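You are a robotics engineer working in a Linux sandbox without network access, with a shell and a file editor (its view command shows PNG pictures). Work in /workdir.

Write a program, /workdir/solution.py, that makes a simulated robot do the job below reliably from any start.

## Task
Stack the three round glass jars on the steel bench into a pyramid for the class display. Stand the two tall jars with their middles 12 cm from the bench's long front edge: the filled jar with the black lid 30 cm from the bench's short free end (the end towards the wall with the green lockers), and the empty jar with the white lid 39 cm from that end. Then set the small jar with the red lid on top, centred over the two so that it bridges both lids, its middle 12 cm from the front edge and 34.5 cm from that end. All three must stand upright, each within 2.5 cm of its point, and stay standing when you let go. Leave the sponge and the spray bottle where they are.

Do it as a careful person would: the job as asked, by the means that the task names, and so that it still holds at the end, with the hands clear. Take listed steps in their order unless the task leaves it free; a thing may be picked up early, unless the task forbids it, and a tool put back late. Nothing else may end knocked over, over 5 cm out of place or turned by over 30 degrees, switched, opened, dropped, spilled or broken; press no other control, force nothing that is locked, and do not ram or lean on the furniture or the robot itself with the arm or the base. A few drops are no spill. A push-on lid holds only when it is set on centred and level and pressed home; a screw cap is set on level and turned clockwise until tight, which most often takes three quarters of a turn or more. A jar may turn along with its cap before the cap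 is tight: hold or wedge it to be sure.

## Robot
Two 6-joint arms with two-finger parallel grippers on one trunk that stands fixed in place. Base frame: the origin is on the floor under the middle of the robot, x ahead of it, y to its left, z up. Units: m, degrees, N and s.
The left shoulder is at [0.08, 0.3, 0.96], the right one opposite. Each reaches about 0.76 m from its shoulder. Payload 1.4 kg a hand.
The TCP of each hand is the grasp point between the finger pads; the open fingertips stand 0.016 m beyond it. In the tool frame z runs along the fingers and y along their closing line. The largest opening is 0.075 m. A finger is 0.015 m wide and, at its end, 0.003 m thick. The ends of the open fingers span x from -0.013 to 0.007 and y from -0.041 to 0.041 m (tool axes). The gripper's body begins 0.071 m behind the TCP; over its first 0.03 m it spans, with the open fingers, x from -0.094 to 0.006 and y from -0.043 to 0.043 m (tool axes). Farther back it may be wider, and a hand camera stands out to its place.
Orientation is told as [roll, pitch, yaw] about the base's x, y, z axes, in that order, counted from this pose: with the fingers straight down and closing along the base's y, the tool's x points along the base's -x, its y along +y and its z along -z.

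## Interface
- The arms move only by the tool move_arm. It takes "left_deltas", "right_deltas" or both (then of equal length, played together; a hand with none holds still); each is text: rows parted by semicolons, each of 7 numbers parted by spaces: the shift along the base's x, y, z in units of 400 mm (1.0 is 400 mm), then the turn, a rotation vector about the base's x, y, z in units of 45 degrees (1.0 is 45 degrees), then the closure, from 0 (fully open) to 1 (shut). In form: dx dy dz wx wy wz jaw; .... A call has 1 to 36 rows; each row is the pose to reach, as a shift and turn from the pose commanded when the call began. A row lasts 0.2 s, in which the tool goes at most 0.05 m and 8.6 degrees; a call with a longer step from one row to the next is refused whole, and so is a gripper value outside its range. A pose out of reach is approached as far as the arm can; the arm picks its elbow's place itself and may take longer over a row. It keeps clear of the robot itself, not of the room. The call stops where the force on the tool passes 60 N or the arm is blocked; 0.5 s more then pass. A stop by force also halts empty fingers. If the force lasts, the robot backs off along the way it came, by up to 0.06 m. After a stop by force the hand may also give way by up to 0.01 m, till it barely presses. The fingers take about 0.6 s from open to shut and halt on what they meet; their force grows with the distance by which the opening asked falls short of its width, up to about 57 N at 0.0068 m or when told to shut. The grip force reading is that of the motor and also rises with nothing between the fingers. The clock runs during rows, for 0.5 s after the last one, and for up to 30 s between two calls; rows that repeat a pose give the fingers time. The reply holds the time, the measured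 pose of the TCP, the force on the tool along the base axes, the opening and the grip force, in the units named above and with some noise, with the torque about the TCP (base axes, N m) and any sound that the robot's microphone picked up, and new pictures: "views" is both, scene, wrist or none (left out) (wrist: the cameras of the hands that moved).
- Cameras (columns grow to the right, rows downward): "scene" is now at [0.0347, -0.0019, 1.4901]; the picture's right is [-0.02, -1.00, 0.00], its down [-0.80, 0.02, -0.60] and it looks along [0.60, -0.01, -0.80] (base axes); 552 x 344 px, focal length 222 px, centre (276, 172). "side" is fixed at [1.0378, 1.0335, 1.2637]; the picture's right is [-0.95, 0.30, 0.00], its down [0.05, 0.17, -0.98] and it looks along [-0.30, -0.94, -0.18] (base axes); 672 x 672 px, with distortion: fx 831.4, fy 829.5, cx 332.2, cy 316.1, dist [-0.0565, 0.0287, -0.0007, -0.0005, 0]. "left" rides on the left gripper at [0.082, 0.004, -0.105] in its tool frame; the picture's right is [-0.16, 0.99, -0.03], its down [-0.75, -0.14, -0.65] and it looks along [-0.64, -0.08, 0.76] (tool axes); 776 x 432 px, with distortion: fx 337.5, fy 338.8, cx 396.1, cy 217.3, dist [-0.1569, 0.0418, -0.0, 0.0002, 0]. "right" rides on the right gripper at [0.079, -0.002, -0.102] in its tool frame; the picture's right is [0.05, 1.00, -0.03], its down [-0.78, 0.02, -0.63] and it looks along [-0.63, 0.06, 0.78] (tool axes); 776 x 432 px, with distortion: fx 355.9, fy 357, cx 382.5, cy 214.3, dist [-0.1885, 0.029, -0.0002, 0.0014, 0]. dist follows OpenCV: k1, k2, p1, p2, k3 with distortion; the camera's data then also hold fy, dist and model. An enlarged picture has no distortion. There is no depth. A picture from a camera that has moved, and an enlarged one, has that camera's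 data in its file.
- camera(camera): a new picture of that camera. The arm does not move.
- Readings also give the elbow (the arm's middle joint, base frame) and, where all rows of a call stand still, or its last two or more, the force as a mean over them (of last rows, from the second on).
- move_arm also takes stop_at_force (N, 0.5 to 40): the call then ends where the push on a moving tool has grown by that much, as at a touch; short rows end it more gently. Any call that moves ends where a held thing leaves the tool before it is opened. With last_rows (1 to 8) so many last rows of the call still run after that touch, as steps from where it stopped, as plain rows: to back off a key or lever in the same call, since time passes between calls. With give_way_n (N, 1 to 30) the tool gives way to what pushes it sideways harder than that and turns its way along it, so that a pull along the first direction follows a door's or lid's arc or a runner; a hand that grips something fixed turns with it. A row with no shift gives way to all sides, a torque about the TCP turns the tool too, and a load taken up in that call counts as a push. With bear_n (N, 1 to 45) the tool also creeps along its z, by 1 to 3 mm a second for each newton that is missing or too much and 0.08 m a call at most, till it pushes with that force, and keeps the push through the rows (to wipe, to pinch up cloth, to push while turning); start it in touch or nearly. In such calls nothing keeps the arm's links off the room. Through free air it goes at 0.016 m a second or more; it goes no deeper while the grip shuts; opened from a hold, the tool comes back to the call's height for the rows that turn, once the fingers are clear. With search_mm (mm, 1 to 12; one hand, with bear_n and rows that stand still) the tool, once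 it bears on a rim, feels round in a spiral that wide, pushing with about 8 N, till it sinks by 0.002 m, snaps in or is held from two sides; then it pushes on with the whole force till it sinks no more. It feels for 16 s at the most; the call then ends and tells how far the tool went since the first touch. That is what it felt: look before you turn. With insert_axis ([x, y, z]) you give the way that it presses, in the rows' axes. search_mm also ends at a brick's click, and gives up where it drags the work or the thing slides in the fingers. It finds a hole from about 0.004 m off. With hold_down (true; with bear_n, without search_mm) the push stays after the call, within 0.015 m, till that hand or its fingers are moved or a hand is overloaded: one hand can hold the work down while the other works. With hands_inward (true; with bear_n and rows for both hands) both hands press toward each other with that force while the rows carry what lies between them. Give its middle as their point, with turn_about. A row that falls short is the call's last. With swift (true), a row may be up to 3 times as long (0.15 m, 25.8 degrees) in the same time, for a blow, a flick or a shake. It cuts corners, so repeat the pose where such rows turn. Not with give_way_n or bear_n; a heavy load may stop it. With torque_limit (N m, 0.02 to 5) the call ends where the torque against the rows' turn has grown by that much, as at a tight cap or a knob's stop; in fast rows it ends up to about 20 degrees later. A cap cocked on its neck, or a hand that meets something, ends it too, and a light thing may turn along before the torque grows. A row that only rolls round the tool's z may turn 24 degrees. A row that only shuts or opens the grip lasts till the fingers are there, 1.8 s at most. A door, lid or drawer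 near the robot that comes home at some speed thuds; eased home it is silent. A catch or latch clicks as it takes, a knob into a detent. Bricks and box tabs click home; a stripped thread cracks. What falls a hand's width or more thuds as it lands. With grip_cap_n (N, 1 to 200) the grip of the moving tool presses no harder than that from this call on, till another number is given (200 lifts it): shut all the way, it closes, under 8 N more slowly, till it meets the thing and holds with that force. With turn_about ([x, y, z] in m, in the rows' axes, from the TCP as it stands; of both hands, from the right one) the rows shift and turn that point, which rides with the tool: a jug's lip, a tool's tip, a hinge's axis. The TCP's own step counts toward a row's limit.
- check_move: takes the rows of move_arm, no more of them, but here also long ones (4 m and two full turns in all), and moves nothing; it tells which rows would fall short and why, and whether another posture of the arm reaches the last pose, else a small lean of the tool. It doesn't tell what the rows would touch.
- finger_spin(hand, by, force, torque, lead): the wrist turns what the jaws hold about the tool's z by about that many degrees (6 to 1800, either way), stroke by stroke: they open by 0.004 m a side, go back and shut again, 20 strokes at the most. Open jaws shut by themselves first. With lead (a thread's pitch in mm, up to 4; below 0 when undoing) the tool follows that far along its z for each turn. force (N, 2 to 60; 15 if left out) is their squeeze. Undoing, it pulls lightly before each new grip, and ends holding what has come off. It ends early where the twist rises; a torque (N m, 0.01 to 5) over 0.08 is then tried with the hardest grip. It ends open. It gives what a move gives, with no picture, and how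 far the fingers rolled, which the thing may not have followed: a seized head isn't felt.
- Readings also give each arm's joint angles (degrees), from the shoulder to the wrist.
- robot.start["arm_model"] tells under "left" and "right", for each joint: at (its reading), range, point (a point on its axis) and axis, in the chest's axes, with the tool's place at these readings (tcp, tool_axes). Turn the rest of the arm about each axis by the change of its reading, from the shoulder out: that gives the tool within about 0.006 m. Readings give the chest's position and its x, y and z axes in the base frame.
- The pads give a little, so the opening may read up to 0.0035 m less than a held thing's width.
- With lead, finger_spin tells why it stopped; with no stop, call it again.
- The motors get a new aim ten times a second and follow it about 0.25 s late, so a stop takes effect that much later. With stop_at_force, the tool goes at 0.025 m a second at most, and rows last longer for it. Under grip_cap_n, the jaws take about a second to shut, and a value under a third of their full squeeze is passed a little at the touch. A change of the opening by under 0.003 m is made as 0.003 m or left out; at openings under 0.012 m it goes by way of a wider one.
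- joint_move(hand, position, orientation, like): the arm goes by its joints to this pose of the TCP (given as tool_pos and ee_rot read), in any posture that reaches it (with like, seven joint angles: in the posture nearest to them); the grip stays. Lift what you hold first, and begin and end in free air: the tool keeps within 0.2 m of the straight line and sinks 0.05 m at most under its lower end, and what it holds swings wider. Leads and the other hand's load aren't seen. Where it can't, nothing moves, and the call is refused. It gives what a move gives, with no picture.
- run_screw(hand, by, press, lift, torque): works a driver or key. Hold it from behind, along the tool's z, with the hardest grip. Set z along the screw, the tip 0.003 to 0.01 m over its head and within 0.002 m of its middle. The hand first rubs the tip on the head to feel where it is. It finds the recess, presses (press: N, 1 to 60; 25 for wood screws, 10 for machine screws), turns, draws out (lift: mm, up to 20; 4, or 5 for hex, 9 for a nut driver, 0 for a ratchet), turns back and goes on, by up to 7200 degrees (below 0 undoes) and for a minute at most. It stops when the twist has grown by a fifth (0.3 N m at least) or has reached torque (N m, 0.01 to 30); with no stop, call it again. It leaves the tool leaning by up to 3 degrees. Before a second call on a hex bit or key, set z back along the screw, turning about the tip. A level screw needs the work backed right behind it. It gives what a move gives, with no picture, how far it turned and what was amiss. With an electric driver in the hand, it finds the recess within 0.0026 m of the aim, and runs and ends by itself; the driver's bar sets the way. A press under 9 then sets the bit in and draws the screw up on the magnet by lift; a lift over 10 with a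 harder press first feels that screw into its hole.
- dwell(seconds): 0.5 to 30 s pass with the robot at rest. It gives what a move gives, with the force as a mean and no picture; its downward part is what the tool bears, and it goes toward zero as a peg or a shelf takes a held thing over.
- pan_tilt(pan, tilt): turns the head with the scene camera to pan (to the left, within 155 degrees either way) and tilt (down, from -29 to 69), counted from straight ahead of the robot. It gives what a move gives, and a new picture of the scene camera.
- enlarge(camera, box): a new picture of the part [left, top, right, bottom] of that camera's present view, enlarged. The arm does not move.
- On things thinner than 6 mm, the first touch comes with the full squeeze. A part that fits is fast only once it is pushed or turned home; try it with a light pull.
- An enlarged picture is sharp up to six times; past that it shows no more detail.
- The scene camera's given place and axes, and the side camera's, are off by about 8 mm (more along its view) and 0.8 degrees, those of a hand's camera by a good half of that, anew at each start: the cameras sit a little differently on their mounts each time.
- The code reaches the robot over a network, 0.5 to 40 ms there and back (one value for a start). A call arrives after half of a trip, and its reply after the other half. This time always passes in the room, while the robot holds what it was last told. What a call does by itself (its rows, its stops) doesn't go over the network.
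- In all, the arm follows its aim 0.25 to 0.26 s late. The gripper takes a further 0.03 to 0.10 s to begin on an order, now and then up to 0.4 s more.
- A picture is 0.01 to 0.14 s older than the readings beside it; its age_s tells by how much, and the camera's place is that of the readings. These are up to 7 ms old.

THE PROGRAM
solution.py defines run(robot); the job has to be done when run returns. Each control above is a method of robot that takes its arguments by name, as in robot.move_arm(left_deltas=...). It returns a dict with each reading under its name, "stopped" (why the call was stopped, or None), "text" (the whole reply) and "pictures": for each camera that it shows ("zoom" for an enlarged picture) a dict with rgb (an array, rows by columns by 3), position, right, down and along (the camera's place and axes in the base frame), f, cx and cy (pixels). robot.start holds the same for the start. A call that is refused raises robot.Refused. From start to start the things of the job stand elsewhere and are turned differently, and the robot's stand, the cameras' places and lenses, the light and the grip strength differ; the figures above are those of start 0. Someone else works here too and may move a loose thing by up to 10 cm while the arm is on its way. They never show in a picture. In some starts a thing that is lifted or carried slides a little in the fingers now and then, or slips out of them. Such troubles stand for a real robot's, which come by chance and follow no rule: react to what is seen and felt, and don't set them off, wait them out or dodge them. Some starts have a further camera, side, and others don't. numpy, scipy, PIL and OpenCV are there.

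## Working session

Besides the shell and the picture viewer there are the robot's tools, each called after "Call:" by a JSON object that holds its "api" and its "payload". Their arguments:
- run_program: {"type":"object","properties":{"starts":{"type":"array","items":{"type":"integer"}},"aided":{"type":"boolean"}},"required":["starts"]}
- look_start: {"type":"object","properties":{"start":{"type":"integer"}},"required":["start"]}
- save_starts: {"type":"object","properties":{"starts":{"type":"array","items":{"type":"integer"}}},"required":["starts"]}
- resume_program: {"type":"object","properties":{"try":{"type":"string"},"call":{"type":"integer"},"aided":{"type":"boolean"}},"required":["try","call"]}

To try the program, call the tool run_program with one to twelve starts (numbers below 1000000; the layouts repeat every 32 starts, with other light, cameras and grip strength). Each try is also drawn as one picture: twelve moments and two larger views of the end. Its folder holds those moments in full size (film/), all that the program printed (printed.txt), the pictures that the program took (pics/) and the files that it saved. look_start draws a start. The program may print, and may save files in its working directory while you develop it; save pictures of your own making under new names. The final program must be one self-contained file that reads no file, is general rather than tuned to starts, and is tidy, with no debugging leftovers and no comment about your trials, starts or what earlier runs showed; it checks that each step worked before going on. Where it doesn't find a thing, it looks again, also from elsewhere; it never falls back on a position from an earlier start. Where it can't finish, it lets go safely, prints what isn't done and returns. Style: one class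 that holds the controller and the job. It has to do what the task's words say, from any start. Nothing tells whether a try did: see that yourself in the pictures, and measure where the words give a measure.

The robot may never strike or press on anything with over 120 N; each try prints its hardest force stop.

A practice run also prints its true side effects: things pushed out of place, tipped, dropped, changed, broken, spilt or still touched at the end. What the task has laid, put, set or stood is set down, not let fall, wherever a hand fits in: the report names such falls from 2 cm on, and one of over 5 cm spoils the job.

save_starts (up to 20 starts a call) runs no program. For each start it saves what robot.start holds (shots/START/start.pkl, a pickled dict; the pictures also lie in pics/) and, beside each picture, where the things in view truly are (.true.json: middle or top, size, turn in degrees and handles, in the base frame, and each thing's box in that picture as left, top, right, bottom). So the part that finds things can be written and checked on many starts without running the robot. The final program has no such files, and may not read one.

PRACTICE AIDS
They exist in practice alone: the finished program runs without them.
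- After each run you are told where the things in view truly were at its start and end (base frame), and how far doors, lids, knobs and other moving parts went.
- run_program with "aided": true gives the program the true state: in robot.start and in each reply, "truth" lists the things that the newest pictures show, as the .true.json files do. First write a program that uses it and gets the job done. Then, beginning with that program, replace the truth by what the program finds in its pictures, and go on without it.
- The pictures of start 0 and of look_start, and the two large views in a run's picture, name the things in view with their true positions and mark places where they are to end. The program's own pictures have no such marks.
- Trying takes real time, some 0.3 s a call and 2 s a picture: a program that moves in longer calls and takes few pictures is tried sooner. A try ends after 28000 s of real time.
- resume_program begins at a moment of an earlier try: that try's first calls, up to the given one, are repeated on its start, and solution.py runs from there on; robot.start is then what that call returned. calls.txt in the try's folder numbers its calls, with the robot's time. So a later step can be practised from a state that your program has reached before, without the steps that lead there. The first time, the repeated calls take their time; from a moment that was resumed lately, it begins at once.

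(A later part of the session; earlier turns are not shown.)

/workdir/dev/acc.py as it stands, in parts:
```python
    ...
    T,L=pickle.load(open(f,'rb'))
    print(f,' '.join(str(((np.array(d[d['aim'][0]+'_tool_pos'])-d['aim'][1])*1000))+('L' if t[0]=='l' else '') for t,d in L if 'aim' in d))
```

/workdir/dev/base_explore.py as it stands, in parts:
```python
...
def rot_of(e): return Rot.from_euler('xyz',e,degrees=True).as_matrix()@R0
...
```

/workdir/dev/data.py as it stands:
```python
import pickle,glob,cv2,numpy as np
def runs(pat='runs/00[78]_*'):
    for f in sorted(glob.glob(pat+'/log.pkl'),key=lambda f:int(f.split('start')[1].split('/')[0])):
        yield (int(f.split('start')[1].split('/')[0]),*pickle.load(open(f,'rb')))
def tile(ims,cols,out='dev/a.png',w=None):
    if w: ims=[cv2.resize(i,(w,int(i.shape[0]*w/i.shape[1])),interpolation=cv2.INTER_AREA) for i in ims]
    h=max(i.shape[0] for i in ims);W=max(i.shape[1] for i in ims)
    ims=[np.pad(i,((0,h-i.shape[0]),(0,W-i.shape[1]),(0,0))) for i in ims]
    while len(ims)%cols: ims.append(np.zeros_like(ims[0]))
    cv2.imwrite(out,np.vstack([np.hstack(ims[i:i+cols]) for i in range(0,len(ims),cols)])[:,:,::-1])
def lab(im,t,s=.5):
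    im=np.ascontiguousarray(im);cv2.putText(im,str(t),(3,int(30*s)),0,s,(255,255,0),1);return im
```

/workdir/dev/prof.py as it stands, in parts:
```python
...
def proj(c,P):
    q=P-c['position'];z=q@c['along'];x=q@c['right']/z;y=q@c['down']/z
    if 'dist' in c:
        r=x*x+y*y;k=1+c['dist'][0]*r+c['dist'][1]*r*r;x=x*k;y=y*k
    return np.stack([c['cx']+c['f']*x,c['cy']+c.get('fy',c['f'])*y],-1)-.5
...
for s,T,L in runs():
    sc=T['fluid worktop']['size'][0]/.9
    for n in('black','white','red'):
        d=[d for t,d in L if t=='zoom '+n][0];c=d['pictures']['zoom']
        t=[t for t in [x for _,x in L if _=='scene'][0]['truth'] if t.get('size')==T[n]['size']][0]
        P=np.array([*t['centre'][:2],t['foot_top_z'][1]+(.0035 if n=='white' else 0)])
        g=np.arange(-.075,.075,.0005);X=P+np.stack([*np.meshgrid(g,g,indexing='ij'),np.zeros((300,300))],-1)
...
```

View /workdir/dev/a.png

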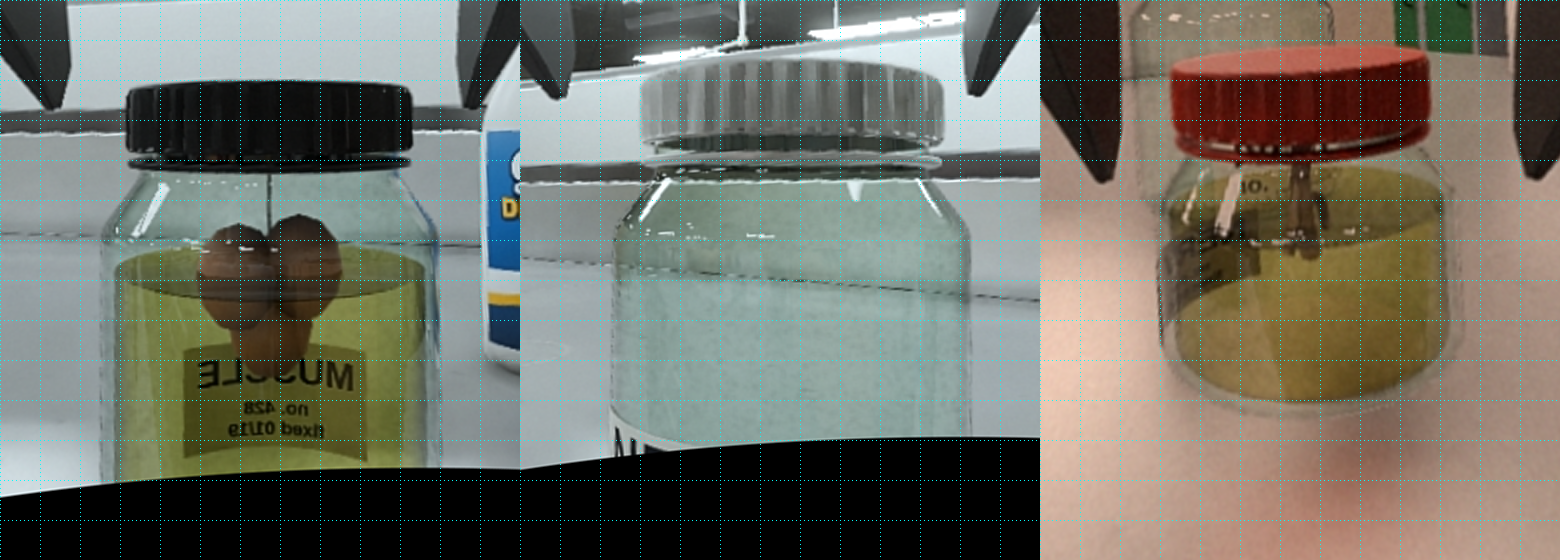

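```bash
cd /workdir; cp src/00_head.py dev/motion_v0.py; cat > dev/vis.py <<'E'
import cv2
import numpy as np
from collections import namedtuple
from scipy.spatial.transform import Rotation
UP = np.array([0.0, 0.0, 1.0])
Jar = namedtuple("Jar", "lid body height")
JARS = {"black": Jar(0.0336, 0.040, 0.110), "white": Jar(0.0355, 0.042, 0.1115), "red": Jar(0.0303, 0.036, 0.070)}
Sighting = namedtuple("Sighting", "score top axis")
COLOURS = {  # weights of the red, dark and yellow maps on the lid and on the body
    "black": ([-0.3, 0.15, -0.1], [-0.1, -0.1, 0.15]),
    "white": ([-0.3, -0.15, -0.2], [0.0, -0.15, -0.2]),
    "red": ([0.2, 0.0, 0.0], [-0.05, 0.0, 0.1]),
}
def unit(v): return v/np.linalg.norm(v,axis=-1,keepdims=True)
class V:
    def __init__(self): self.random=np.random.default_rng(0); self.size=1.0
    @staticmethod
    def project(view, points):
        ray = points - view["position"]
        depth = np.maximum(ray @ view["along"], 0.01)
        x, y = ray @ view["right"] / depth, ray @ view["down"] / depth
        if "dist" in view:
            k1, k2, p1, p2, k3 = view["dist"]
            r2 = np.minimum(x * x + y * y, 3.0)
            gain = 1 + r2 * (k1 + r2 * (k2 + r2 * k3))
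            x, y = (x * gain + 2 * p1 * x * y + p2 * (r2 + 2 * x * x),
                    y * gain + 2 * p2 * x * y + p1 * (r2 + 2 * y * y))
        return np.stack([view["cx"] + view["f"] * x, view["cy"] + view.get("fy", view["f"]) * y], -1) - 0.5

    @staticmethod
    def analyse(picture):
        rgb = cv2.GaussianBlur(picture["rgb"].astype(np.float32), (0, 0), 0.7)
        gx, gy = cv2.Scharr(rgb, -1, 1, 0) / 32, cv2.Scharr(rgb, -1, 0, 1) / 32
        xx, xy, yy = (cv2.GaussianBlur(part.mean(-1), (0, 0), 0.8) for part in (gx * gx, gx * gy, gy * gy))
        strongest = cv2.dilate(xx + yy, np.ones((3, 3), np.uint8)) + 1.5 + 3 * np.percentile(xx + yy, 25)
        bright = rgb.min(-1)
        grey = np.median(rgb[bright >= np.median(bright)], axis=0)
        red, green, blue = np.moveaxis(rgb / grey, -1, 0)
        value = np.maximum(np.maximum(red, green), blue)
        ramp = lambda x, low, high: np.clip((x - low) / (high - low), 0, 1)
        redness = ramp((red - np.maximum(green, blue)) / (value + 0.05), 0.3, 0.45)
        maps = [(xx - yy) / strongest, 2 * xy / strongest, redness, ramp(value, 0.6, 0.4) * (1 - redness),
                ramp((np.minimum(red, green) - blue) / (value + 0.1), 0.12, 0.25) * (1 - redness)]
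        return dict(picture, maps=np.dstack(maps).astype(np.float32),
                    green=ramp((green - np.maximum(red, blue)) / (value + 0.1), 0.08, 0.16),
                    blue=ramp((blue - red) / (value + 0.1), 0.25, 0.4)*(blue>green))

    def jar_template(self, view, name, top, axis):
        lid, body, height = np.multiply(JARS[name], self.size)
        eye = view["position"] - top
        above = eye @ axis
        near = unit(eye - above * axis)
        side, distance = np.cross(axis, near), eye @ near

        def surface(radius, drop, angle):
            radius, drop, angle = (np.reshape(part, (-1, 1)) for part in (radius, drop, angle))
            return top - drop * axis + radius * (np.cos(angle) * near + np.sin(angle) * side)

        half = np.linspace(-1.4, 1.4, 21)
        curves = [(surface(lid - 0.0005, 0.0003, half), 1.0), (surface(lid, 0.0155, half), 0.5),
                  (surface(body - 0.001, height - 0.002, half), 0.5 if above > 0.2 else 0.0),
                  (surface(lid - 0.0007, 0.0, half + np.pi), np.clip(12 * above / distance - 0.5, 0, 1.3))]
        for radii, drops, weight in (((lid, lid), (0.001, 0.0145), 0.6), ((0.8 * body, 0.97 * body), (0.023, 0.032), 0.25),
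                                     ((body, body), (0.037, height - 0.012), 0.5)):
            radius, drop = np.linspace(*radii, 10), np.linspace(*drops, 10)
            slope = (radii[1] - radii[0]) / (drops[1] - drops[0])
            angle = np.arccos(np.clip((radius - slope * (above + drop)) / distance, -1, 1))
            if angle.max() < 2.1:
                curves += [(surface(radius, drop, angle), weight), (surface(radius, drop, -angle), weight)]
        points, weights = self.edge_template(view, curves)
        spots = np.linspace(-1, 1, 12)
        for patch, colour in zip((surface(lid, np.resize([0.004, 0.011], 12), spots),
                                  surface(0.9 * body, np.resize([0.045, 0.058], 12), spots)), COLOURS[name]):
            points = np.vstack([points, patch])
            weights = np.vstack([weights, np.tile([0, 0, *colour], (len(patch), 1)) / len(patch)])
        return points, weights

    def edge_template(self, view, curves):
        points, weights = [], []
        total = sum(weight for _, weight in curves)
        for curve, weight in curves:
            if weight > 0:
                dx, dy = np.diff(self.project(view, curve), axis=0).T
                normal = 2 * np.arctan2(dx, -dy)
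                points.append((curve[1:] + curve[:-1]) / 2)
                weights.append(np.c_[np.cos(normal), np.sin(normal), np.zeros((len(dx), 3))] * weight / total / len(dx))
        return np.vstack(points), np.vstack(weights)

    def slide(self, view, points, weights, span):
        """Best scoring shift of a template over the picture, within span pixels."""
        stride = 2 if span > 45 else 1
        rows, cols = view["maps"].shape[:2]
        pixels = np.clip(np.rint(self.project(view, points)), -span - 1, [cols + span, rows + span]).astype(int) + span + 1
        maps = np.pad(view["maps"], ((2 * span + 1,) * 2,) * 2 + ((0, 0),))
        total = sum(maps[v:v + 2 * span + 1:stride, u:u + 2 * span + 1:stride] @ weight for (u, v), weight in zip(pixels, weights.astype(np.float32)))
        v, u = np.unravel_index(total.argmax(), total.shape)
        return total.max(), np.array([u, v]) * stride - span

    def align(self, view, points, weights, pivot, spread):
        """Cross-entropy search for the small rigid motion that lays a template best on the picture."""
        ray = unit(pivot - view["position"])
        across = unit(np.cross(view["down"], ray))
        frame = np.array([across, np.cross(ray, across), ray])
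        mean, cover = np.zeros(6), np.eye(6)
        for _ in range(12):
            draws = self.random.multivariate_normal(mean, cover, 250)
            draws[0] = mean
            shifts, turns = (draws * spread)[:, :3] @ frame, (draws * spread)[:, 3:] @ frame
            pixels = self.project(view, points + shifts[:, None] + np.cross(turns[:, None], points - pivot))
            scores = np.einsum("ijk,jk->i", cv2.remap(view["maps"], pixels.astype(np.float32), None, cv2.INTER_LINEAR), weights)
            order = np.argsort(0.002 * (draws**2).sum(1) - scores)[:30]
            mean, cover = draws[order].mean(0), 0.75 * np.cov(draws[order].T) + 0.25 * cover
        return scores[order[0]], shifts[order[0]], turns[order[0]]

    def match_jar(self, view, name, guess, doubt, axis=UP, lean=0.0, depth_doubt=None):
        depth_doubt = depth_doubt or doubt
        ray = unit(guess - view["position"])
        depth = (guess - view["position"]) @ view["along"]
        span = int(min(doubt * view["f"] / depth, 200)) + 2
        step = 0.04 * depth
        seeds = []
        count = np.round(depth_doubt / step)
        for further in np.arange(-count, count + 1) * step:
            for roll in {-lean, 0.0, lean}:
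                top, tilted = guess + further * ray, Rotation.from_rotvec(ray * roll, degrees=True).apply(axis)
                score, shift = self.slide(view, *self.jar_template(view, name, top, tilted), span)
                seeds.append(Sighting(score, self.shifted(view, top, shift), tilted))
        best = []
        pixel = depth / view["f"]
        for _, top, tilted in sorted(seeds, key=lambda seed: -seed.score)[:3]:
            for width in (2.0, 0.8):
                spread = width * np.array([pixel, pixel, 0.015 * depth, 0.015, 0.0, 0.015])
                score, shift, spin = self.align(view, *self.jar_template(view, name, top, tilted), top, spread)
                top, tilted = top + shift, Rotation.from_rotvec(spin).apply(tilted)
            best.append(Sighting(score - np.clip(COLOURS[name], 0, None).sum() * 0.8, top, tilted))
        return max(best, key=lambda sighting: sighting.score)

    def shifted(self, view, point, pixels):
        """The point at the same depth whose picture lies so many pixels further on."""
        wanted = self.project(view, point) + pixels
        scale = (point - view["position"]) @ view["along"] / view["f"]
        for _ in range(6):
            point = point + scale * (wanted - self.project(view, point)) @ np.array([view["right"], view["down"]])
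        return point
E
cat > dev/t_hand.py <<'E'
import sys,time;sys.path.insert(0,'dev')
from data import *;from vis import *
np.set_printoptions(precision=1,suppress=True,linewidth=200)
v=V();ims={};t0=time.time();N=0
for s,T,L in runs():
    out={};v.size=T['fluid worktop']['size'][0]/.9
    for t,d in L:
        if t.startswith('look'):
            n=t[5:];h=d['aim'][0];c=v.analyse(d['pictures'][h]);P=np.array([*T[n]['centre'][:2],T[n]['foot_top_z'][1]+(.0035 if n=='white' else 0)])
            r=v.match_jar(c,n,P,.04,lean=4.);N+=1
            out.setdefault((n,h),[]).append(f'{r.score:.2f}{((r.top-P)*1e3).round().astype(int)}'.replace(' ',',').replace(',,',',').replace(',,',','))
            im=cv2.resize(c['rgb'],None,fx=2,fy=2);p=v.project(c,v.jar_template(c,n,r.top,r.axis)[0][:-24])*2+.5
            for u in p: cv2.circle(im,(int(u[0]+.5),int(u[1]+.5)),1,(0,255,255) if n=='red' else (255,0,0),-1)
            u=v.project(c,r.top)*2
            ims.setdefault(n,[]).append((r.score,lab(cv2.getRectSubPix(im,(380,260),(u[0],u[1]-70))[::-1,::-1],f'{s} {h} {r.score:.2f}',.7)))
    print(s,' | '.join(k[0][0]+k[1][0]+' '+' '.join(x[::2]) for k,x in out.items()))
print((time.time()-t0)/N)
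tile([i for n,k in(('white',12),('black',6),('red',6)) for _,i in sorted(ims[n],key=lambda x:x[0])[:k]],6,w=280)
E
python3 dev/t_hand.py
```

```text
0 br 0.71[-10,-5,10] 0.69[-2,-1,10] | wl 0.47[,8,-10,14] 0.54[-6,2,14] | rl 0.69[-5,1,15] 0.70[-5,2,13]
1 br 0.68[-7,-3,5] 0.62[-7,-2,4] | wl 0.54[,3,-6,-4] 0.46[,1,-2,-3] | wr 0.51[1,6,6] 0.58[,2,-1,6] | rl 0.63[-3,-6,-3] 0.65[-2,-5,-3]
2 br 0.66[,0,2,10] 0.66[,8,7,10] | wl 0.49[,2,2,-6] 0.48[,7,3,-5] | wr 0.47[,3,9,14] 0.50[,1,6,14] | rl 0.71[,1,5,-4] 0.72[,3,3,-1]
3 br 0.67[,5,3,-7] 0.65[20,5,-8] | wl 0.49[-1,6,6] 0.53[7,4,5] | wr 0.50[,6,2,-6] 0.56[12,5,-4] | rl 0.77[-17,20,5] 0.71[11,-2,3]
4 br 0.66[,9,7,-4] 0.63[12,2,-4] | wl 0.57[-10,5,8] 0.58[-15,6,8] | rl 0.66[-18,6,13] 0.65[-19,5,10]
5 br 0.63[10,2,-3] 0.58[11,1,-2] | wl 0.54[-3,1,-8] 0.53[,3,-1,-7] | wr 0.46[14,7,0] 0.52[18,5,3] | rl 0.67[-5,1,-8] 0.67[-2,0,-6]
6 br 0.63[-5,-1,-6] 0.66[-2,-2,-5] | wl 0.44[-4,3,28] 0.56[-3,4,23] | rl 0.68[-7,1,27] 0.69[,3,1,20]
7 br 0.68[,21,-37,1] 0.59[,1,-8,2] | wl 0.56[19,2,-6] 0.59[22,1,-2] | rl 0.73[,7,6,-6] 0.73[,8,5,-4]
8 br 0.56[-65,-16,-8] 0.57[10,-6,-5] | wl 0.50[-1,2,29] 0.48[,5,-6,26] | wr 0.51[-5,-5,-4] 0.57[,5,-5,-2] | rl 0.76[,1,-2,23] 0.68[-2,-2,19]
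9 br 0.60[-6,-5,1] 0.61[-3,-7,3] | wl 0.43[,1,-5,16] 0.51[,18,-12,16] | rl 0.69[,3,-2,13] 0.68[,2,-1,10]
10 wl 0.49[,5,-3,-9] 0.44[12,-7,-9] | rl 0.75[,3,-3,-9] 0.73[,4,-2,-8]
11 br 0.50[-4,-1,14] 0.53[-1,-1,11] | wr 0.57[,5,4,20] 0.51[,5,7,22] | rl 0.71[,-4,7,-23] 0.69[,-7,3,-14]
12 br 0.59[,-5,-5,-16] 0.56[,8,1,-14] | wl 0.52[15,-2,1] 0.50[18,0,1] | rl 0.59[12,-4,-2] 0.62[11,-2,-2]
13 br 0.68[-12,2,17] 0.61[-5,11,14] | wl 0.58[-12,2,15] 0.55[-2,3,14] | wr 0.58[-7,1,20] 0.54[-12,3,17] | rl 0.77[-12,1,14] 0.71[-14,3,12]
14 br 0.76[,1,-2,2] 0.66[,2,-4,3] | wl 0.60[,9,3,-15] 0.55[,9,3,-13] | wr 0.57[,6,-1,4] 0.55[,5,-6,5] | rl 0.75[,4,2,-14] 0.75[,7,2,-11]
15 br 0.60[,1,-2,-7] 0.64[,3,0,-4] | wl 0.53[,0,-4,-4] 0.48[14,-6,-3] | rl 0.75[-2,-3,-4] 0.76[,0,-1,-3]
16 br 0.69[-8,-2,-4] 0.65[,3,1,-2] | wl 0.49[-6,1,6] 0.50[-11,1,5] | wr 0.51[-5,-7,-4] 0.57[-4,-6,-2] | rl 0.76[-6,7,8] 0.73[-7,4,6]
17 br 0.68[-2,2,11] 0.68[,6,5,10] | wl 0.48[-1,-1,10] 0.59[,0,-4,9] | wr 0.49[-2,5,13] 0.59[-8,4,12] | rl 0.64[-31,10,5] 0.64[-2,0,3]
0.3422330105176536
```

View /workdir/dev/a.png

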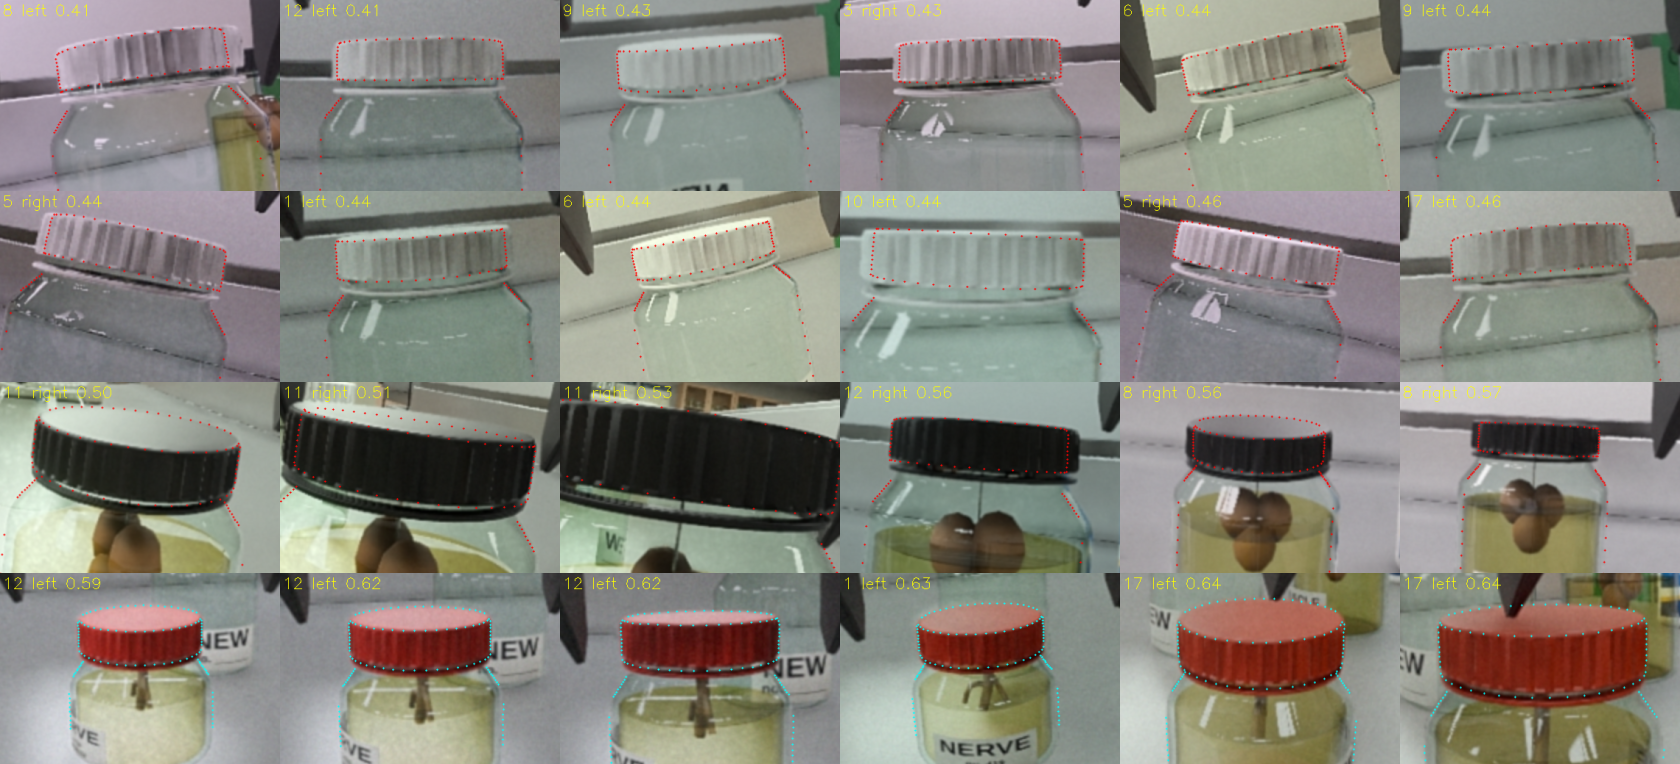

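```bash
cd /workdir; python3 - <<'E'
s=open('dev/vis.py').read()
s=s.replace("""                                     ((body, body), (0.037, height - 0.012), 0.5)):""","""                                     ((body, body), (0.037, height - 0.012), 0.5),
                                     *(((lid + gap, lid + gap), (0.002, 0.014), -0.2) for gap in np.array([2.5, 4, 6]) * np.linalg.norm(eye) / view["f"])):""")
s=s.replace("total = sum(weight for _, weight in curves)","total = sum(max(weight, 0) for _, weight in curves)").replace("if weight > 0:","if weight:")
s=s.replace("np.ones((3, 3), np.uint8)","np.ones((5, 5), np.uint8)")
open('dev/vis.py','w').write(s)
E
cat > dev/t_avg.py <<'E'
import sys,time;sys.path.insert(0,'dev')
from data import *;from vis import *
v=V();acc={}
for s,T,L in runs():
    for t,d in L:
        if t.startswith('look'):
            n=t[5:];h=d['aim'][0];c=v.analyse(d['pictures'][h]);P=np.array([*T[n]['centre'][:2],T[n]['foot_top_z'][1]+(.0035 if n=='white' else 0)])
            r=v.match_jar(c,n,P,.04,lean=4.)
            eye=c['position']-r.top;ab=eye@r.axis;near=unit(eye-ab*r.axis);side=np.cross(r.axis,near);D=eye@near
            if ab>.035 or D<.13: continue
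            a,b=np.meshgrid(np.arange(-.05,.05,.0002),np.arange(-.01,.08,.0002));ang=np.arccos(np.abs(a)/D)
            X=r.top-b[...,None]*r.axis+(np.abs(a)*np.cos(ang))[...,None]*near+(a*np.sin(ang))[...,None]*side
            m=cv2.remap(c['maps'],v.project(c,X).astype('f4'),None,1);acc.setdefault(n,[]).append(m[...,:2])
ims=[]
for n,m in acc.items():
    e=np.linalg.norm(np.mean(m,0),axis=-1);im=np.repeat(np.clip(e*330,0,255).astype('u1')[...,None],3,-1);im[::50,::5]=(0,255,255);im[::5,::50]=(0,255,255);ims.append(im)
    f=(e[:,251:]+e[:,1:250][:,::-1])/2
    print(n,len(m),[(dd,round((f[50+5*dd,110:].argmax()+111)*.2,1)) for dd in(4,8,12,18,21,23,25,27,29,31,33,35,38,42,50,60)])
tile(ims,3)
E
python3 dev/t_avg.py
```

```text
black 49 [(4, np.float64(33.6)), (8, np.float64(33.6)), (12, np.float64(33.6)), (18, np.float64(33.2)), (21, np.float64(28.2)), (23, np.float64(22.4)), (25, np.float64(33.8)), (27, np.float64(35.4)), (29, np.float64(37.0)), (31, np.float64(38.2)), (33, np.float64(39.0)), (35, np.float64(39.0)), (38, np.float64(32.4)), (42, np.float64(36.2)), (50, np.float64(36.2)), (60, np.float64(36.4))]
white 81 [(4, np.float64(35.6)), (8, np.float64(35.6)), (12, np.float64(35.6)), (18, np.float64(28.0)), (21, np.float64(27.6)), (23, np.float64(22.2)), (25, np.float64(34.8)), (27, np.float64(36.4)), (29, np.float64(38.0)), (31, np.float64(39.6)), (33, np.float64(40.8)), (35, np.float64(41.4)), (38, np.float64(41.4)), (42, np.float64(41.4)), (50, np.float64(41.6)), (60, np.float64(41.8))]
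red 28 [(4, np.float64(30.4)), (8, np.float64(30.4)), (12, np.float64(30.4)), (18, np.float64(29.8)), (21, np.float64(26.6)), (23, np.float64(22.2)), (25, np.float64(30.4)), (27, np.float64(31.8)), (29, np.float64(33.2)), (31, np.float64(34.4)), (33, np.float64(32.2)), (35, np.float64(32.4)), (38, np.float64(32.4)), (42, np.float64(32.6)), (50, np.float64(32.6)), (60, np.float64(32.6))]
```

View /workdir/dev/a.png

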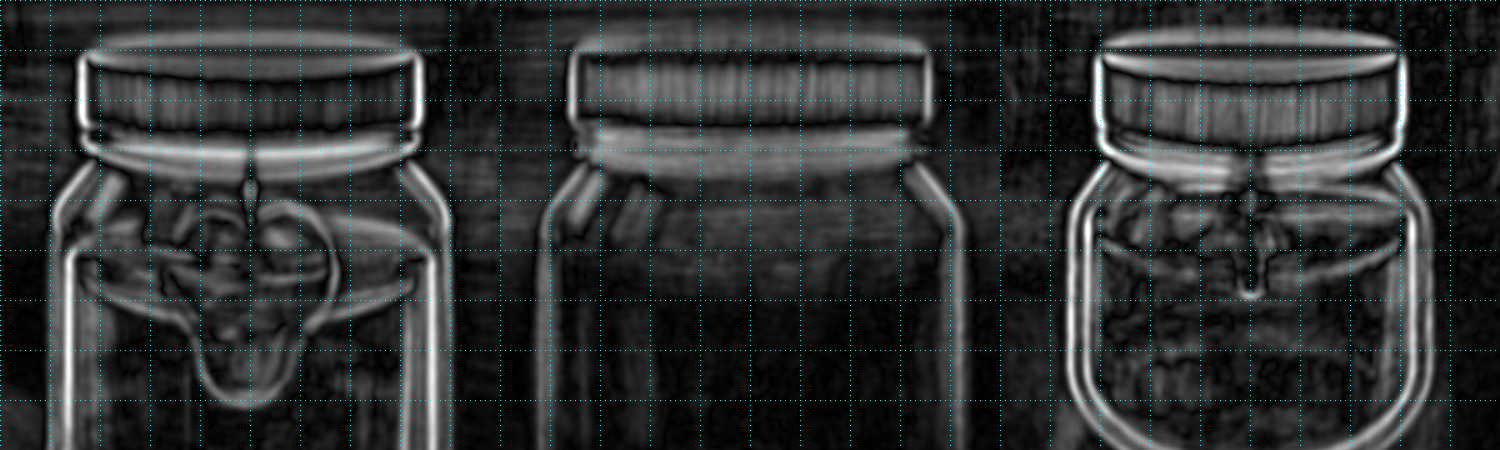

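```bash
cd /workdir; python3 - <<'E'
s=open('dev/vis.py').read()
a=s.index("        half = np.linspace(-1.4");b=s.index("            radius, drop = np.linspace(*radii")
s=s[:a]+'''        half = np.linspace(-1.4, 1.4, 21)
        curves = [(surface(lid - 0.0005, 0.0003, half), 1.0), (surface(lid, 0.015, half), 0.25), (surface(lid, 0.0185, half), 0.25),
                  (surface(body - 0.001, height - 0.003, half), 0.5 if above > 0.2 else 0.0),
                  (surface(lid - 0.0007, 0.0, half + np.pi), np.clip(12 * above / distance - 0.5, 0, 1.3))]
        curves += [(surface(lid, [0.005, 0.010], angle), 0.02) for angle in half]
        flanks = [((lid, lid), (0.0015, 0.0135), 0.6), ((lid - 0.0015, body - 0.002), (0.0235, 0.031), 0.35),
                  ((body - 0.0004,) * 2, (0.036, height - 0.012), 0.6 if name == "white" else 0.3),
                  ((body - 0.0036,) * 2, (0.042, height - 0.012), 0.0 if name == "white" else 0.3)]
        flanks += [((lid + gap * np.linalg.norm(eye) / view["f"],) * 2, (0.002, 0.013), -0.2) for gap in (2.5, 4, 6)]
        for radii, drops, weight in flanks:
'''+s[b:]
open('dev/vis.py','w').write(s)
s=open('dev/t_hand.py').read()
s=s.replace("out.setdefault((n,h),[]).append(f'{r.score:.2f}{((r.top-P)*1e3).round().astype(int)}'.replace(' ',',').replace(',,',',').replace(',,',','))","y=d['aim'][2][:,1];out.setdefault((n,h),[]).append([(r.top-P)@np.cross(y,UP)*1e3,(r.top-P)@y*1e3,np.degrees(r.axis@y)])")
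s=s.replace("' '.join(x[::2])","' '.join(','.join(f % a for a in col) for f,col in zip(('%.0f','%.1f','%.0f'),np.array(x).T))").replace("for k,x in out.items()","for k,x in out.items() if k[0]=='white'")
open('dev/t_hand.py','w').write(s)
E
python3 dev/t_hand.py
```

```text
0 wl -7,-5,-8 -3.8,-3.6,-0.1 -0,-1,-0
1 wl 3,7,1 -4.3,-3.1,-1.7 -2,-3,-3 | wr 3,-2,1 4.8,0.7,-1.8 -0,-1,-3
2 wl -0,-1,7 2.9,3.3,5.7 2,1,3 | wr -1,2,-3 4.2,1.3,1.6 -4,-3,-6
3 wl -3,-3,4 5.2,2.1,6.5 -1,-1,0 | wr 6,11,8 -1.2,-2.2,-0.7 2,2,0
4 wl -12,-22,-17 2.0,-2.7,1.5 4,3,4
5 wl -4,-3,-12 0.2,1.3,-1.7 3,4,4 | wr 13,9,12 -2.3,-4.8,-5.0 -2,-3,-3
6 wl -11,-6,-5 1.3,0.5,2.7 2,4,4
7 wl 7,8,14 5.0,4.5,7.8 0,0,1
8 wl -2,16,25 1.0,0.9,0.9 3,3,2 | wr -5,-4,-3 -3.1,-5.1,-7.7 -3,-4,-4
9 wl 2,1,7 -4.7,-5.4,-7.8 1,1,-0
10 wl 4,5,3 -1.9,-4.6,-2.3 -2,-1,-1
11 wr -4,3,-3 3.2,3.1,5.7 2,0,4
12 wl 15,13,9 0.8,1.0,1.9 -1,-1,-2
13 wl -13,-14,-13 -2.8,-3.7,-0.4 0,1,0 | wr -7,-9,6 4.3,5.9,5.9 3,3,-1
14 wl 5,5,7 5.6,3.1,6.2 -0,-1,-0 | wr 1,1,0 -4.6,-4.4,-7.3 -3,-3,-3
15 wl 0,1,-2 -4.4,-0.8,-0.3 2,2,1
16 wl -9,-6,-10 -2.2,0.7,-3.9 4,4,4 | wr -9,-8,-7 -3.4,-5.7,-3.2 0,-0,-0
17 wl 1,-4,-0 -0.5,-0.3,-3.4 -0,-1,-0 | wr -0,1,-5 5.0,3.6,7.4 -3,-3,-3
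0.5641023548700477
```

View /workdir/dev/a.png

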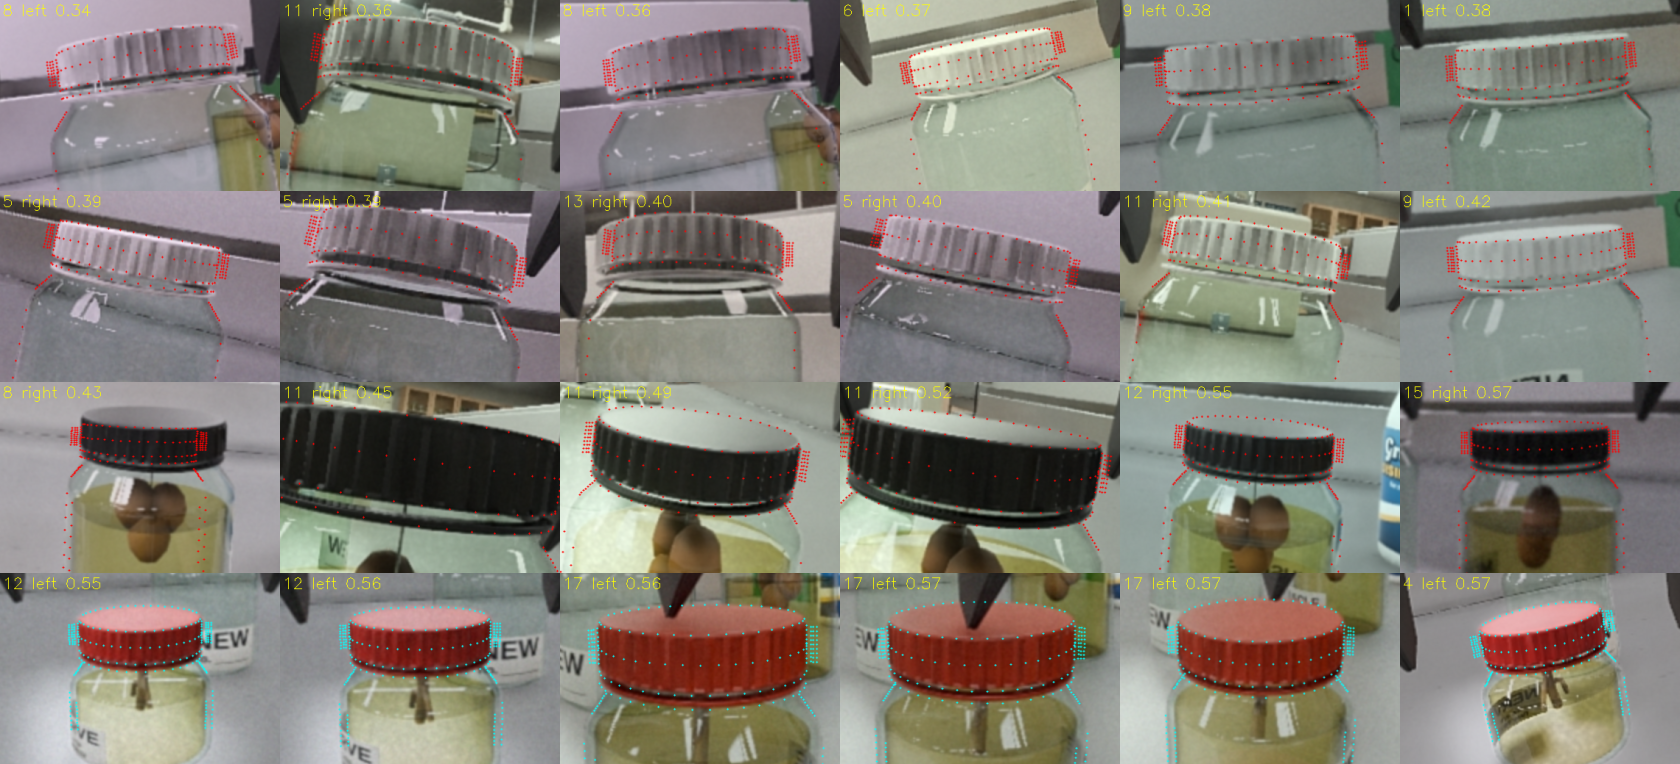

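```bash
cd /workdir; python3 - <<'E'
s=open('dev/vis.py').read()
a=s.index("    def slide(");b=s.index("    def shifted(")
s=s[:a]+'''    @staticmethod
    def scores(view, pixels, weights):
        found = cv2.remap(view["maps"], pixels.astype(np.float32), None, cv2.INTER_LINEAR)
        return found.reshape(len(pixels), -1) @ weights.astype(np.float32).ravel()

    def slide(self, view, points, weights, span):
        """Best scoring shift of a template over the picture, within span pixels."""
        steps = np.linspace(-span, span, int(np.clip(2 * span, 9, 30 + span / 2)))
        shifts = np.stack(np.meshgrid(steps, steps), -1).reshape(-1, 1, 2).astype(np.float32)
        scores = self.scores(view, self.project(view, points).astype(np.float32) + shifts, weights)
        return scores.max(), shifts[scores.argmax(), 0]

    def align(self, view, points, weights, pivot, spread):
        """Cross-entropy search for the small rigid motion that lays a template best on the picture."""
        ray = unit(pivot - view["position"])
        across = unit(np.cross(view["down"], ray))
        frame = np.array([across, np.cross(ray, across), ray])
        mean, cover = np.zeros(6), np.eye(6)
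        for _ in range(10):
            draws = self.random.multivariate_normal(mean, cover, 200)
            draws[0] = mean
            shifts, turns = (draws * spread)[:, :3] @ frame, (draws * spread)[:, 3:] @ frame
            moved = points + shifts[:, None] + np.cross(turns[:, None], points - pivot)
            scores = self.scores(view, self.project(view, moved), weights)
            order = np.argsort(0.001 * (draws**2).sum(1) - scores)[:25]
            mean, cover = draws[order].mean(0), 0.75 * np.cov(draws[order].T) + 0.25 * cover
        return scores[order[0]], shifts[order[0]], turns[order[0]]

    def sweep(self, view, name, top, axis, span, depths, rolls):
        ray = unit(top - view["position"])
        found = []
        for further in depths:
            for roll in rolls:
                place, tilted = top + further * ray, Rotation.from_rotvec(ray * roll, degrees=True).apply(axis)
                score, shift = self.slide(view, *self.jar_template(view, name, place, tilted), span)
                found.append(Sighting(score, self.shifted(view, place, shift), tilted))
        return sorted(found, key=lambda sighting: -sighting.score)

    def match_jar(self, view, name, guess, doubt, axis=UP, lean=0.0, depth_doubt=None):
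        depth = (guess - view["position"]) @ view["along"]
        pixel = depth / view["f"]
        count = np.round((depth_doubt or doubt) / (0.04 * depth))
        _, top, axis = self.sweep(view, name, guess, axis, doubt / pixel, np.arange(-count, count + 1) * 0.04 * depth, {-lean, 0.0, lean})[0]
        depth = (top - view["position"]) @ view["along"]
        found = []
        for _, top, axis in self.sweep(view, name, top, axis, max(0.004 / pixel, 3), np.linspace(-0.06, 0.06, 11) * depth, set(np.linspace(-0.6, 0.6, 5) * lean))[:3]:
            spread = np.array([0.7 * pixel, pixel, 0.008 * depth, 0.025, 0.0, 0.012])
            score, shift, spin = self.align(view, *self.jar_template(view, name, top, axis), top, spread)
            found.append(Sighting(score - np.clip(COLOURS[name], 0, None).sum() * 0.8, top + shift, Rotation.from_rotvec(spin).apply(axis)))
        return max(found, key=lambda sighting: sighting.score)

'''+s[b:]
open('dev/vis.py','w').write(s)
E
sed -i "s/ if k\[0\]=='white'/ if k[0]!='red'/" dev/t_hand.py; python3 dev/t_hand.py
```

```text
0 br -12,-12,-12 -1.5,-4.2,-1.8 -2,-2,-2 | wl -6,-5,-7 -3.9,-3.7,-0.1 -0,-1,-0
1 br -7,-6,-7 -0.4,0.4,0.1 -1,-1,-1 | wl 3,7,1 -4.2,-2.9,-1.7 -2,-2,-3 | wr 3,-2,-7 4.8,0.7,-0.2 -0,-1,-2
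2 br -0,-1,-1 2.0,-0.3,1.8 -4,-4,-4 | wl -0,-1,7 2.9,3.4,5.6 2,2,3 | wr -0,2,-10 4.3,1.3,-3.6 -4,-3,-5
3 br 6,7,7 1.3,-1.2,1.3 2,1,1 | wl -3,-3,5 5.2,2.1,6.5 -1,-1,0 | wr 6,11,8 -1.2,-2.2,-0.7 2,2,1
4 br 10,11,11 2.9,-1.6,-2.6 -2,-2,-2 | wl -12,-22,-17 2.0,-2.7,1.5 4,3,4
5 br 9,10,11 -1.3,-3.0,-3.0 -1,-2,-2 | wl -4,-2,-12 0.1,1.3,-1.8 3,3,4 | wr 12,10,12 -2.4,-4.7,-5.0 -2,-3,-3
6 br -5,-5,-3 0.1,-2.9,-1.0 1,1,1 | wl -12,-5,-5 1.2,0.5,2.8 2,4,4
7 br -1,-4,-3 -42.6,-9.4,-8.1 -1,-1,-1 | wl 6,8,14 5.0,4.4,7.8 0,0,1
8 br -50,-7,-6 -0.7,-3.1,-6.4 -3,-3,-3 | wl -2,17,11 0.9,0.8,2.0 1,3,3 | wr -5,-4,-3 -3.0,-5.1,-7.7 -3,-4,-4
9 br -8,-7,-6 -2.1,-2.0,-4.4 -2,-2,-2 | wl 2,15,13 -4.7,-4.0,-4.3 1,2,2
10 wl 3,5,3 -2.0,-4.6,-2.3 -2,-1,-1
11 br -4,-5,0 -0.1,0.4,-1.3 2,3,2 | wr -4,3,8 3.2,3.2,4.2 2,0,1
12 br -8,-7,-3 -3.0,-2.1,-4.2 -1,-1,-1 | wl 15,13,10 0.7,1.0,1.9 -1,-1,-2
13 br -11,-12,-12 4.3,5.4,8.5 3,3,3 | wl -13,-13,-14 -2.8,-3.8,-0.2 0,1,0 | wr -7,-9,6 4.2,5.9,6.2 3,3,3
14 br -0,-0,1 -2.5,-5.9,-4.6 -3,-3,-3 | wl 5,-32,7 5.5,-1.4,6.3 -0,1,-1 | wr 0,1,0 -4.7,-4.4,-7.3 -3,-3,-3
15 br -0,2,2 -2.4,0.5,-0.9 1,1,1 | wl 0,2,-2 -4.4,-0.8,-0.3 2,2,1
16 br -9,-8,-7 -1.6,-1.4,-2.5 1,0,0 | wl -8,-6,-10 -2.2,0.7,-3.9 4,4,4 | wr -9,-8,-7 -3.4,-5.7,-3.2 0,-0,-0
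17 br -2,-1,-2 2.9,4.7,2.9 -2,-2,-2 | wl 1,-4,-0 -0.5,-0.4,-3.4 0,-1,-0 | wr 1,1,-5 5.1,3.7,7.5 -3,-3,-3
1.05625944752847
```

View /workdir/dev/a.png

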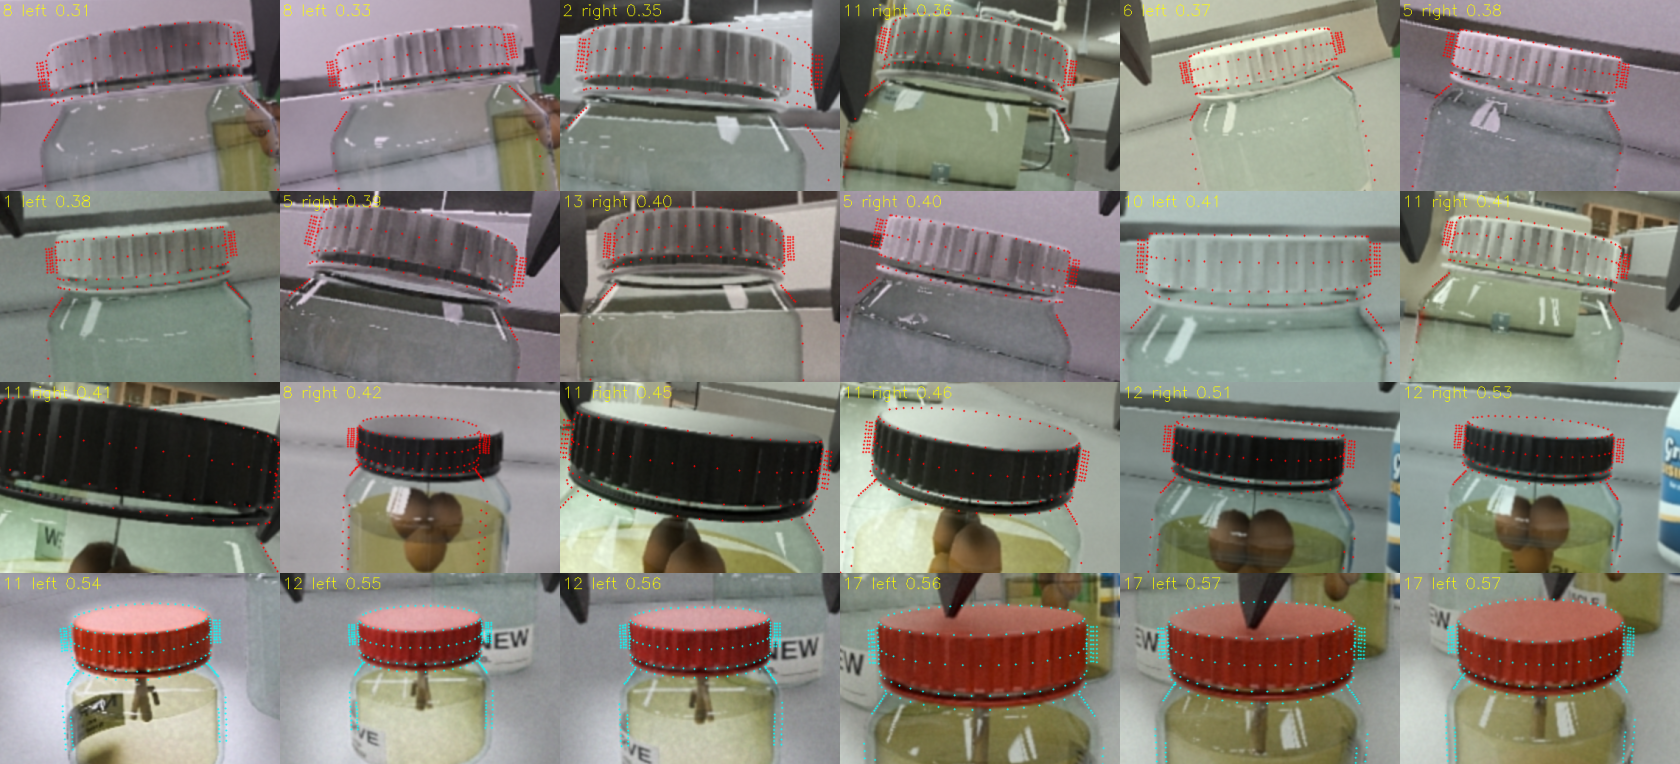

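```bash
cd /workdir; cat > dev/t_fing.py <<'E'
import sys,time;sys.path.insert(0,'dev')
from data import *;from vis import *;from kin import rot_of
from scipy.optimize import minimize
np.set_printoptions(precision=1,suppress=True,linewidth=200)
v=V();views=[]
for s,T,L in runs():
    for h in('left','right'):
        D=[d for t,d in L if t.startswith('look') and d['aim'][0]==h][:2]
        if not D: continue
        cs=[v.analyse(d['pictures'][h]) for d in D];d=D[0];R=rot_of(d[h+'_ee_rot']);c=dict(cs[0],maps=np.mean([c['maps'] for c in cs],0),name=f'{s}{h[0]}')
        c['position']=(c['position']-d[h+'_tool_pos'])@R
        for k in('right','down','along'): c[k]=c[k]@R
        views.append(c)
def tmpl(c,p):
    x0,x1,x2,x3,y0,y1,y2,zt,zc=p
    V_=np.array([(x3,37.5,-22),(x2,37.5,-3),(x1,37.5,zt),(x0-2,37.5,zt),(x0,38,zc),(x0,y0,zc),(x0,y1,-5),(x0,y2,-30)])/1e3
    W=[1,1,.5,0,.3,1,1]
    return v.edge_template(c,[(np.linspace(a,b,int(2+10*w))*[1,s,1],w) for a,b,w in zip(V_,V_[1:],W) for s in(-1,1)])
p=np.array([4,-9,-27,-44,40,44,55,16,14.]);piv=np.array([0,0,.012])
for it in range(5):
    off=[];sc=[]
    for c in views:
        pts,w=tmpl(c,p);ray=unit(piv-c['position']);best=(-9,)
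        for dz in np.linspace(-.016,.016,13):
            a,sh=v.slide(c,pts+dz*ray,w,30)
            if a>best[0]: best=(a,v.shifted(c,piv+dz*ray,sh)-piv)
        a,sh,sp=v.align(c,pts+best[1],w,piv+best[1],np.array([.0005,.0008,.002,0,0,.008]));off.append((best[1]+sh,sp));sc.append(a)
    o=np.array([a for a,b in off]);print(it,p,np.mean(sc).round(3),np.min(sc).round(3),o.mean(0)*1e3,o.std(0)*1e3,np.degrees([b for a,b in off]).std(0))
    def f(q):
        t=0
        for c,(a,b) in zip(views,off):
            pts,w=tmpl(c,q);t+=v.scores(c,v.project(c,pts+a+np.cross(b,pts-piv))[None],w)[0]
        return -t/len(views)+1e-4*((q-p)**2).sum()
    if it<4: p=minimize(f,p,method='Nelder-Mead',options=dict(maxfev=300,initial_simplex=np.vstack([p,p+np.eye(9)]))).x
ims=[]
for c,(a,b),s in zip(views,off,sc):
    pts,w=tmpl(c,p);im=cv2.resize(c['rgb'],None,fx=2,fy=2)
    for u in v.project(c,pts+a+np.cross(b,pts-piv))*2+1: cv2.circle(im,(int(u[0]),int(u[1])),1,(255,0,0),-1)
    u=v.project(c,piv+a)*2;ims.append((s,lab(cv2.getRectSubPix(im,(640,260),(u[0],u[1]+90))[::-1,::-1],f"{c['name']} {s:.2f}",.7)))
tile([i for _,i in sorted(ims,key=lambda x:x[0])[:6]],3,w=540)
E
python3 dev/t_fing.py
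```

```text
0 [  4.  -9. -27. -44.  40.  44.  55.  16.  14.] 0.427 0.276 [ 3.7 -0.  -7.1] [3.7 3.1 4.4] [0.6 0.1 0.8]
1 [  4.1 -10.3 -26.8 -42.5  40.2  43.9  54.6  16.5  14.8] 0.474 0.289 [ 3.5 -0.2 -7.1] [3.8 2.9 5.2] [0.3 0.  0.4]
2 [  4.1  -8.6 -27.1 -39.5  41.1  43.9  54.2  20.9  11.5] 0.604 0.286 [ 3.4 -0.1 -7.2] [3.8 3.  5. ] [0.2 0.  0.3]
3 [  4.1  -8.3 -27.2 -38.9  41.3  44.   54.1  21.2  11.2] 0.61 0.298 [ 3.4 -0.1 -7.2] [3.8 3.  5. ] [0.2 0.  0.3]
4 [  4.1  -8.3 -27.2 -38.9  41.3  44.   54.1  21.2  11.2] 0.61 0.299 [ 3.4 -0.1 -7.2] [3.8 3.  5. ] [0.2 0.  0.3]
```

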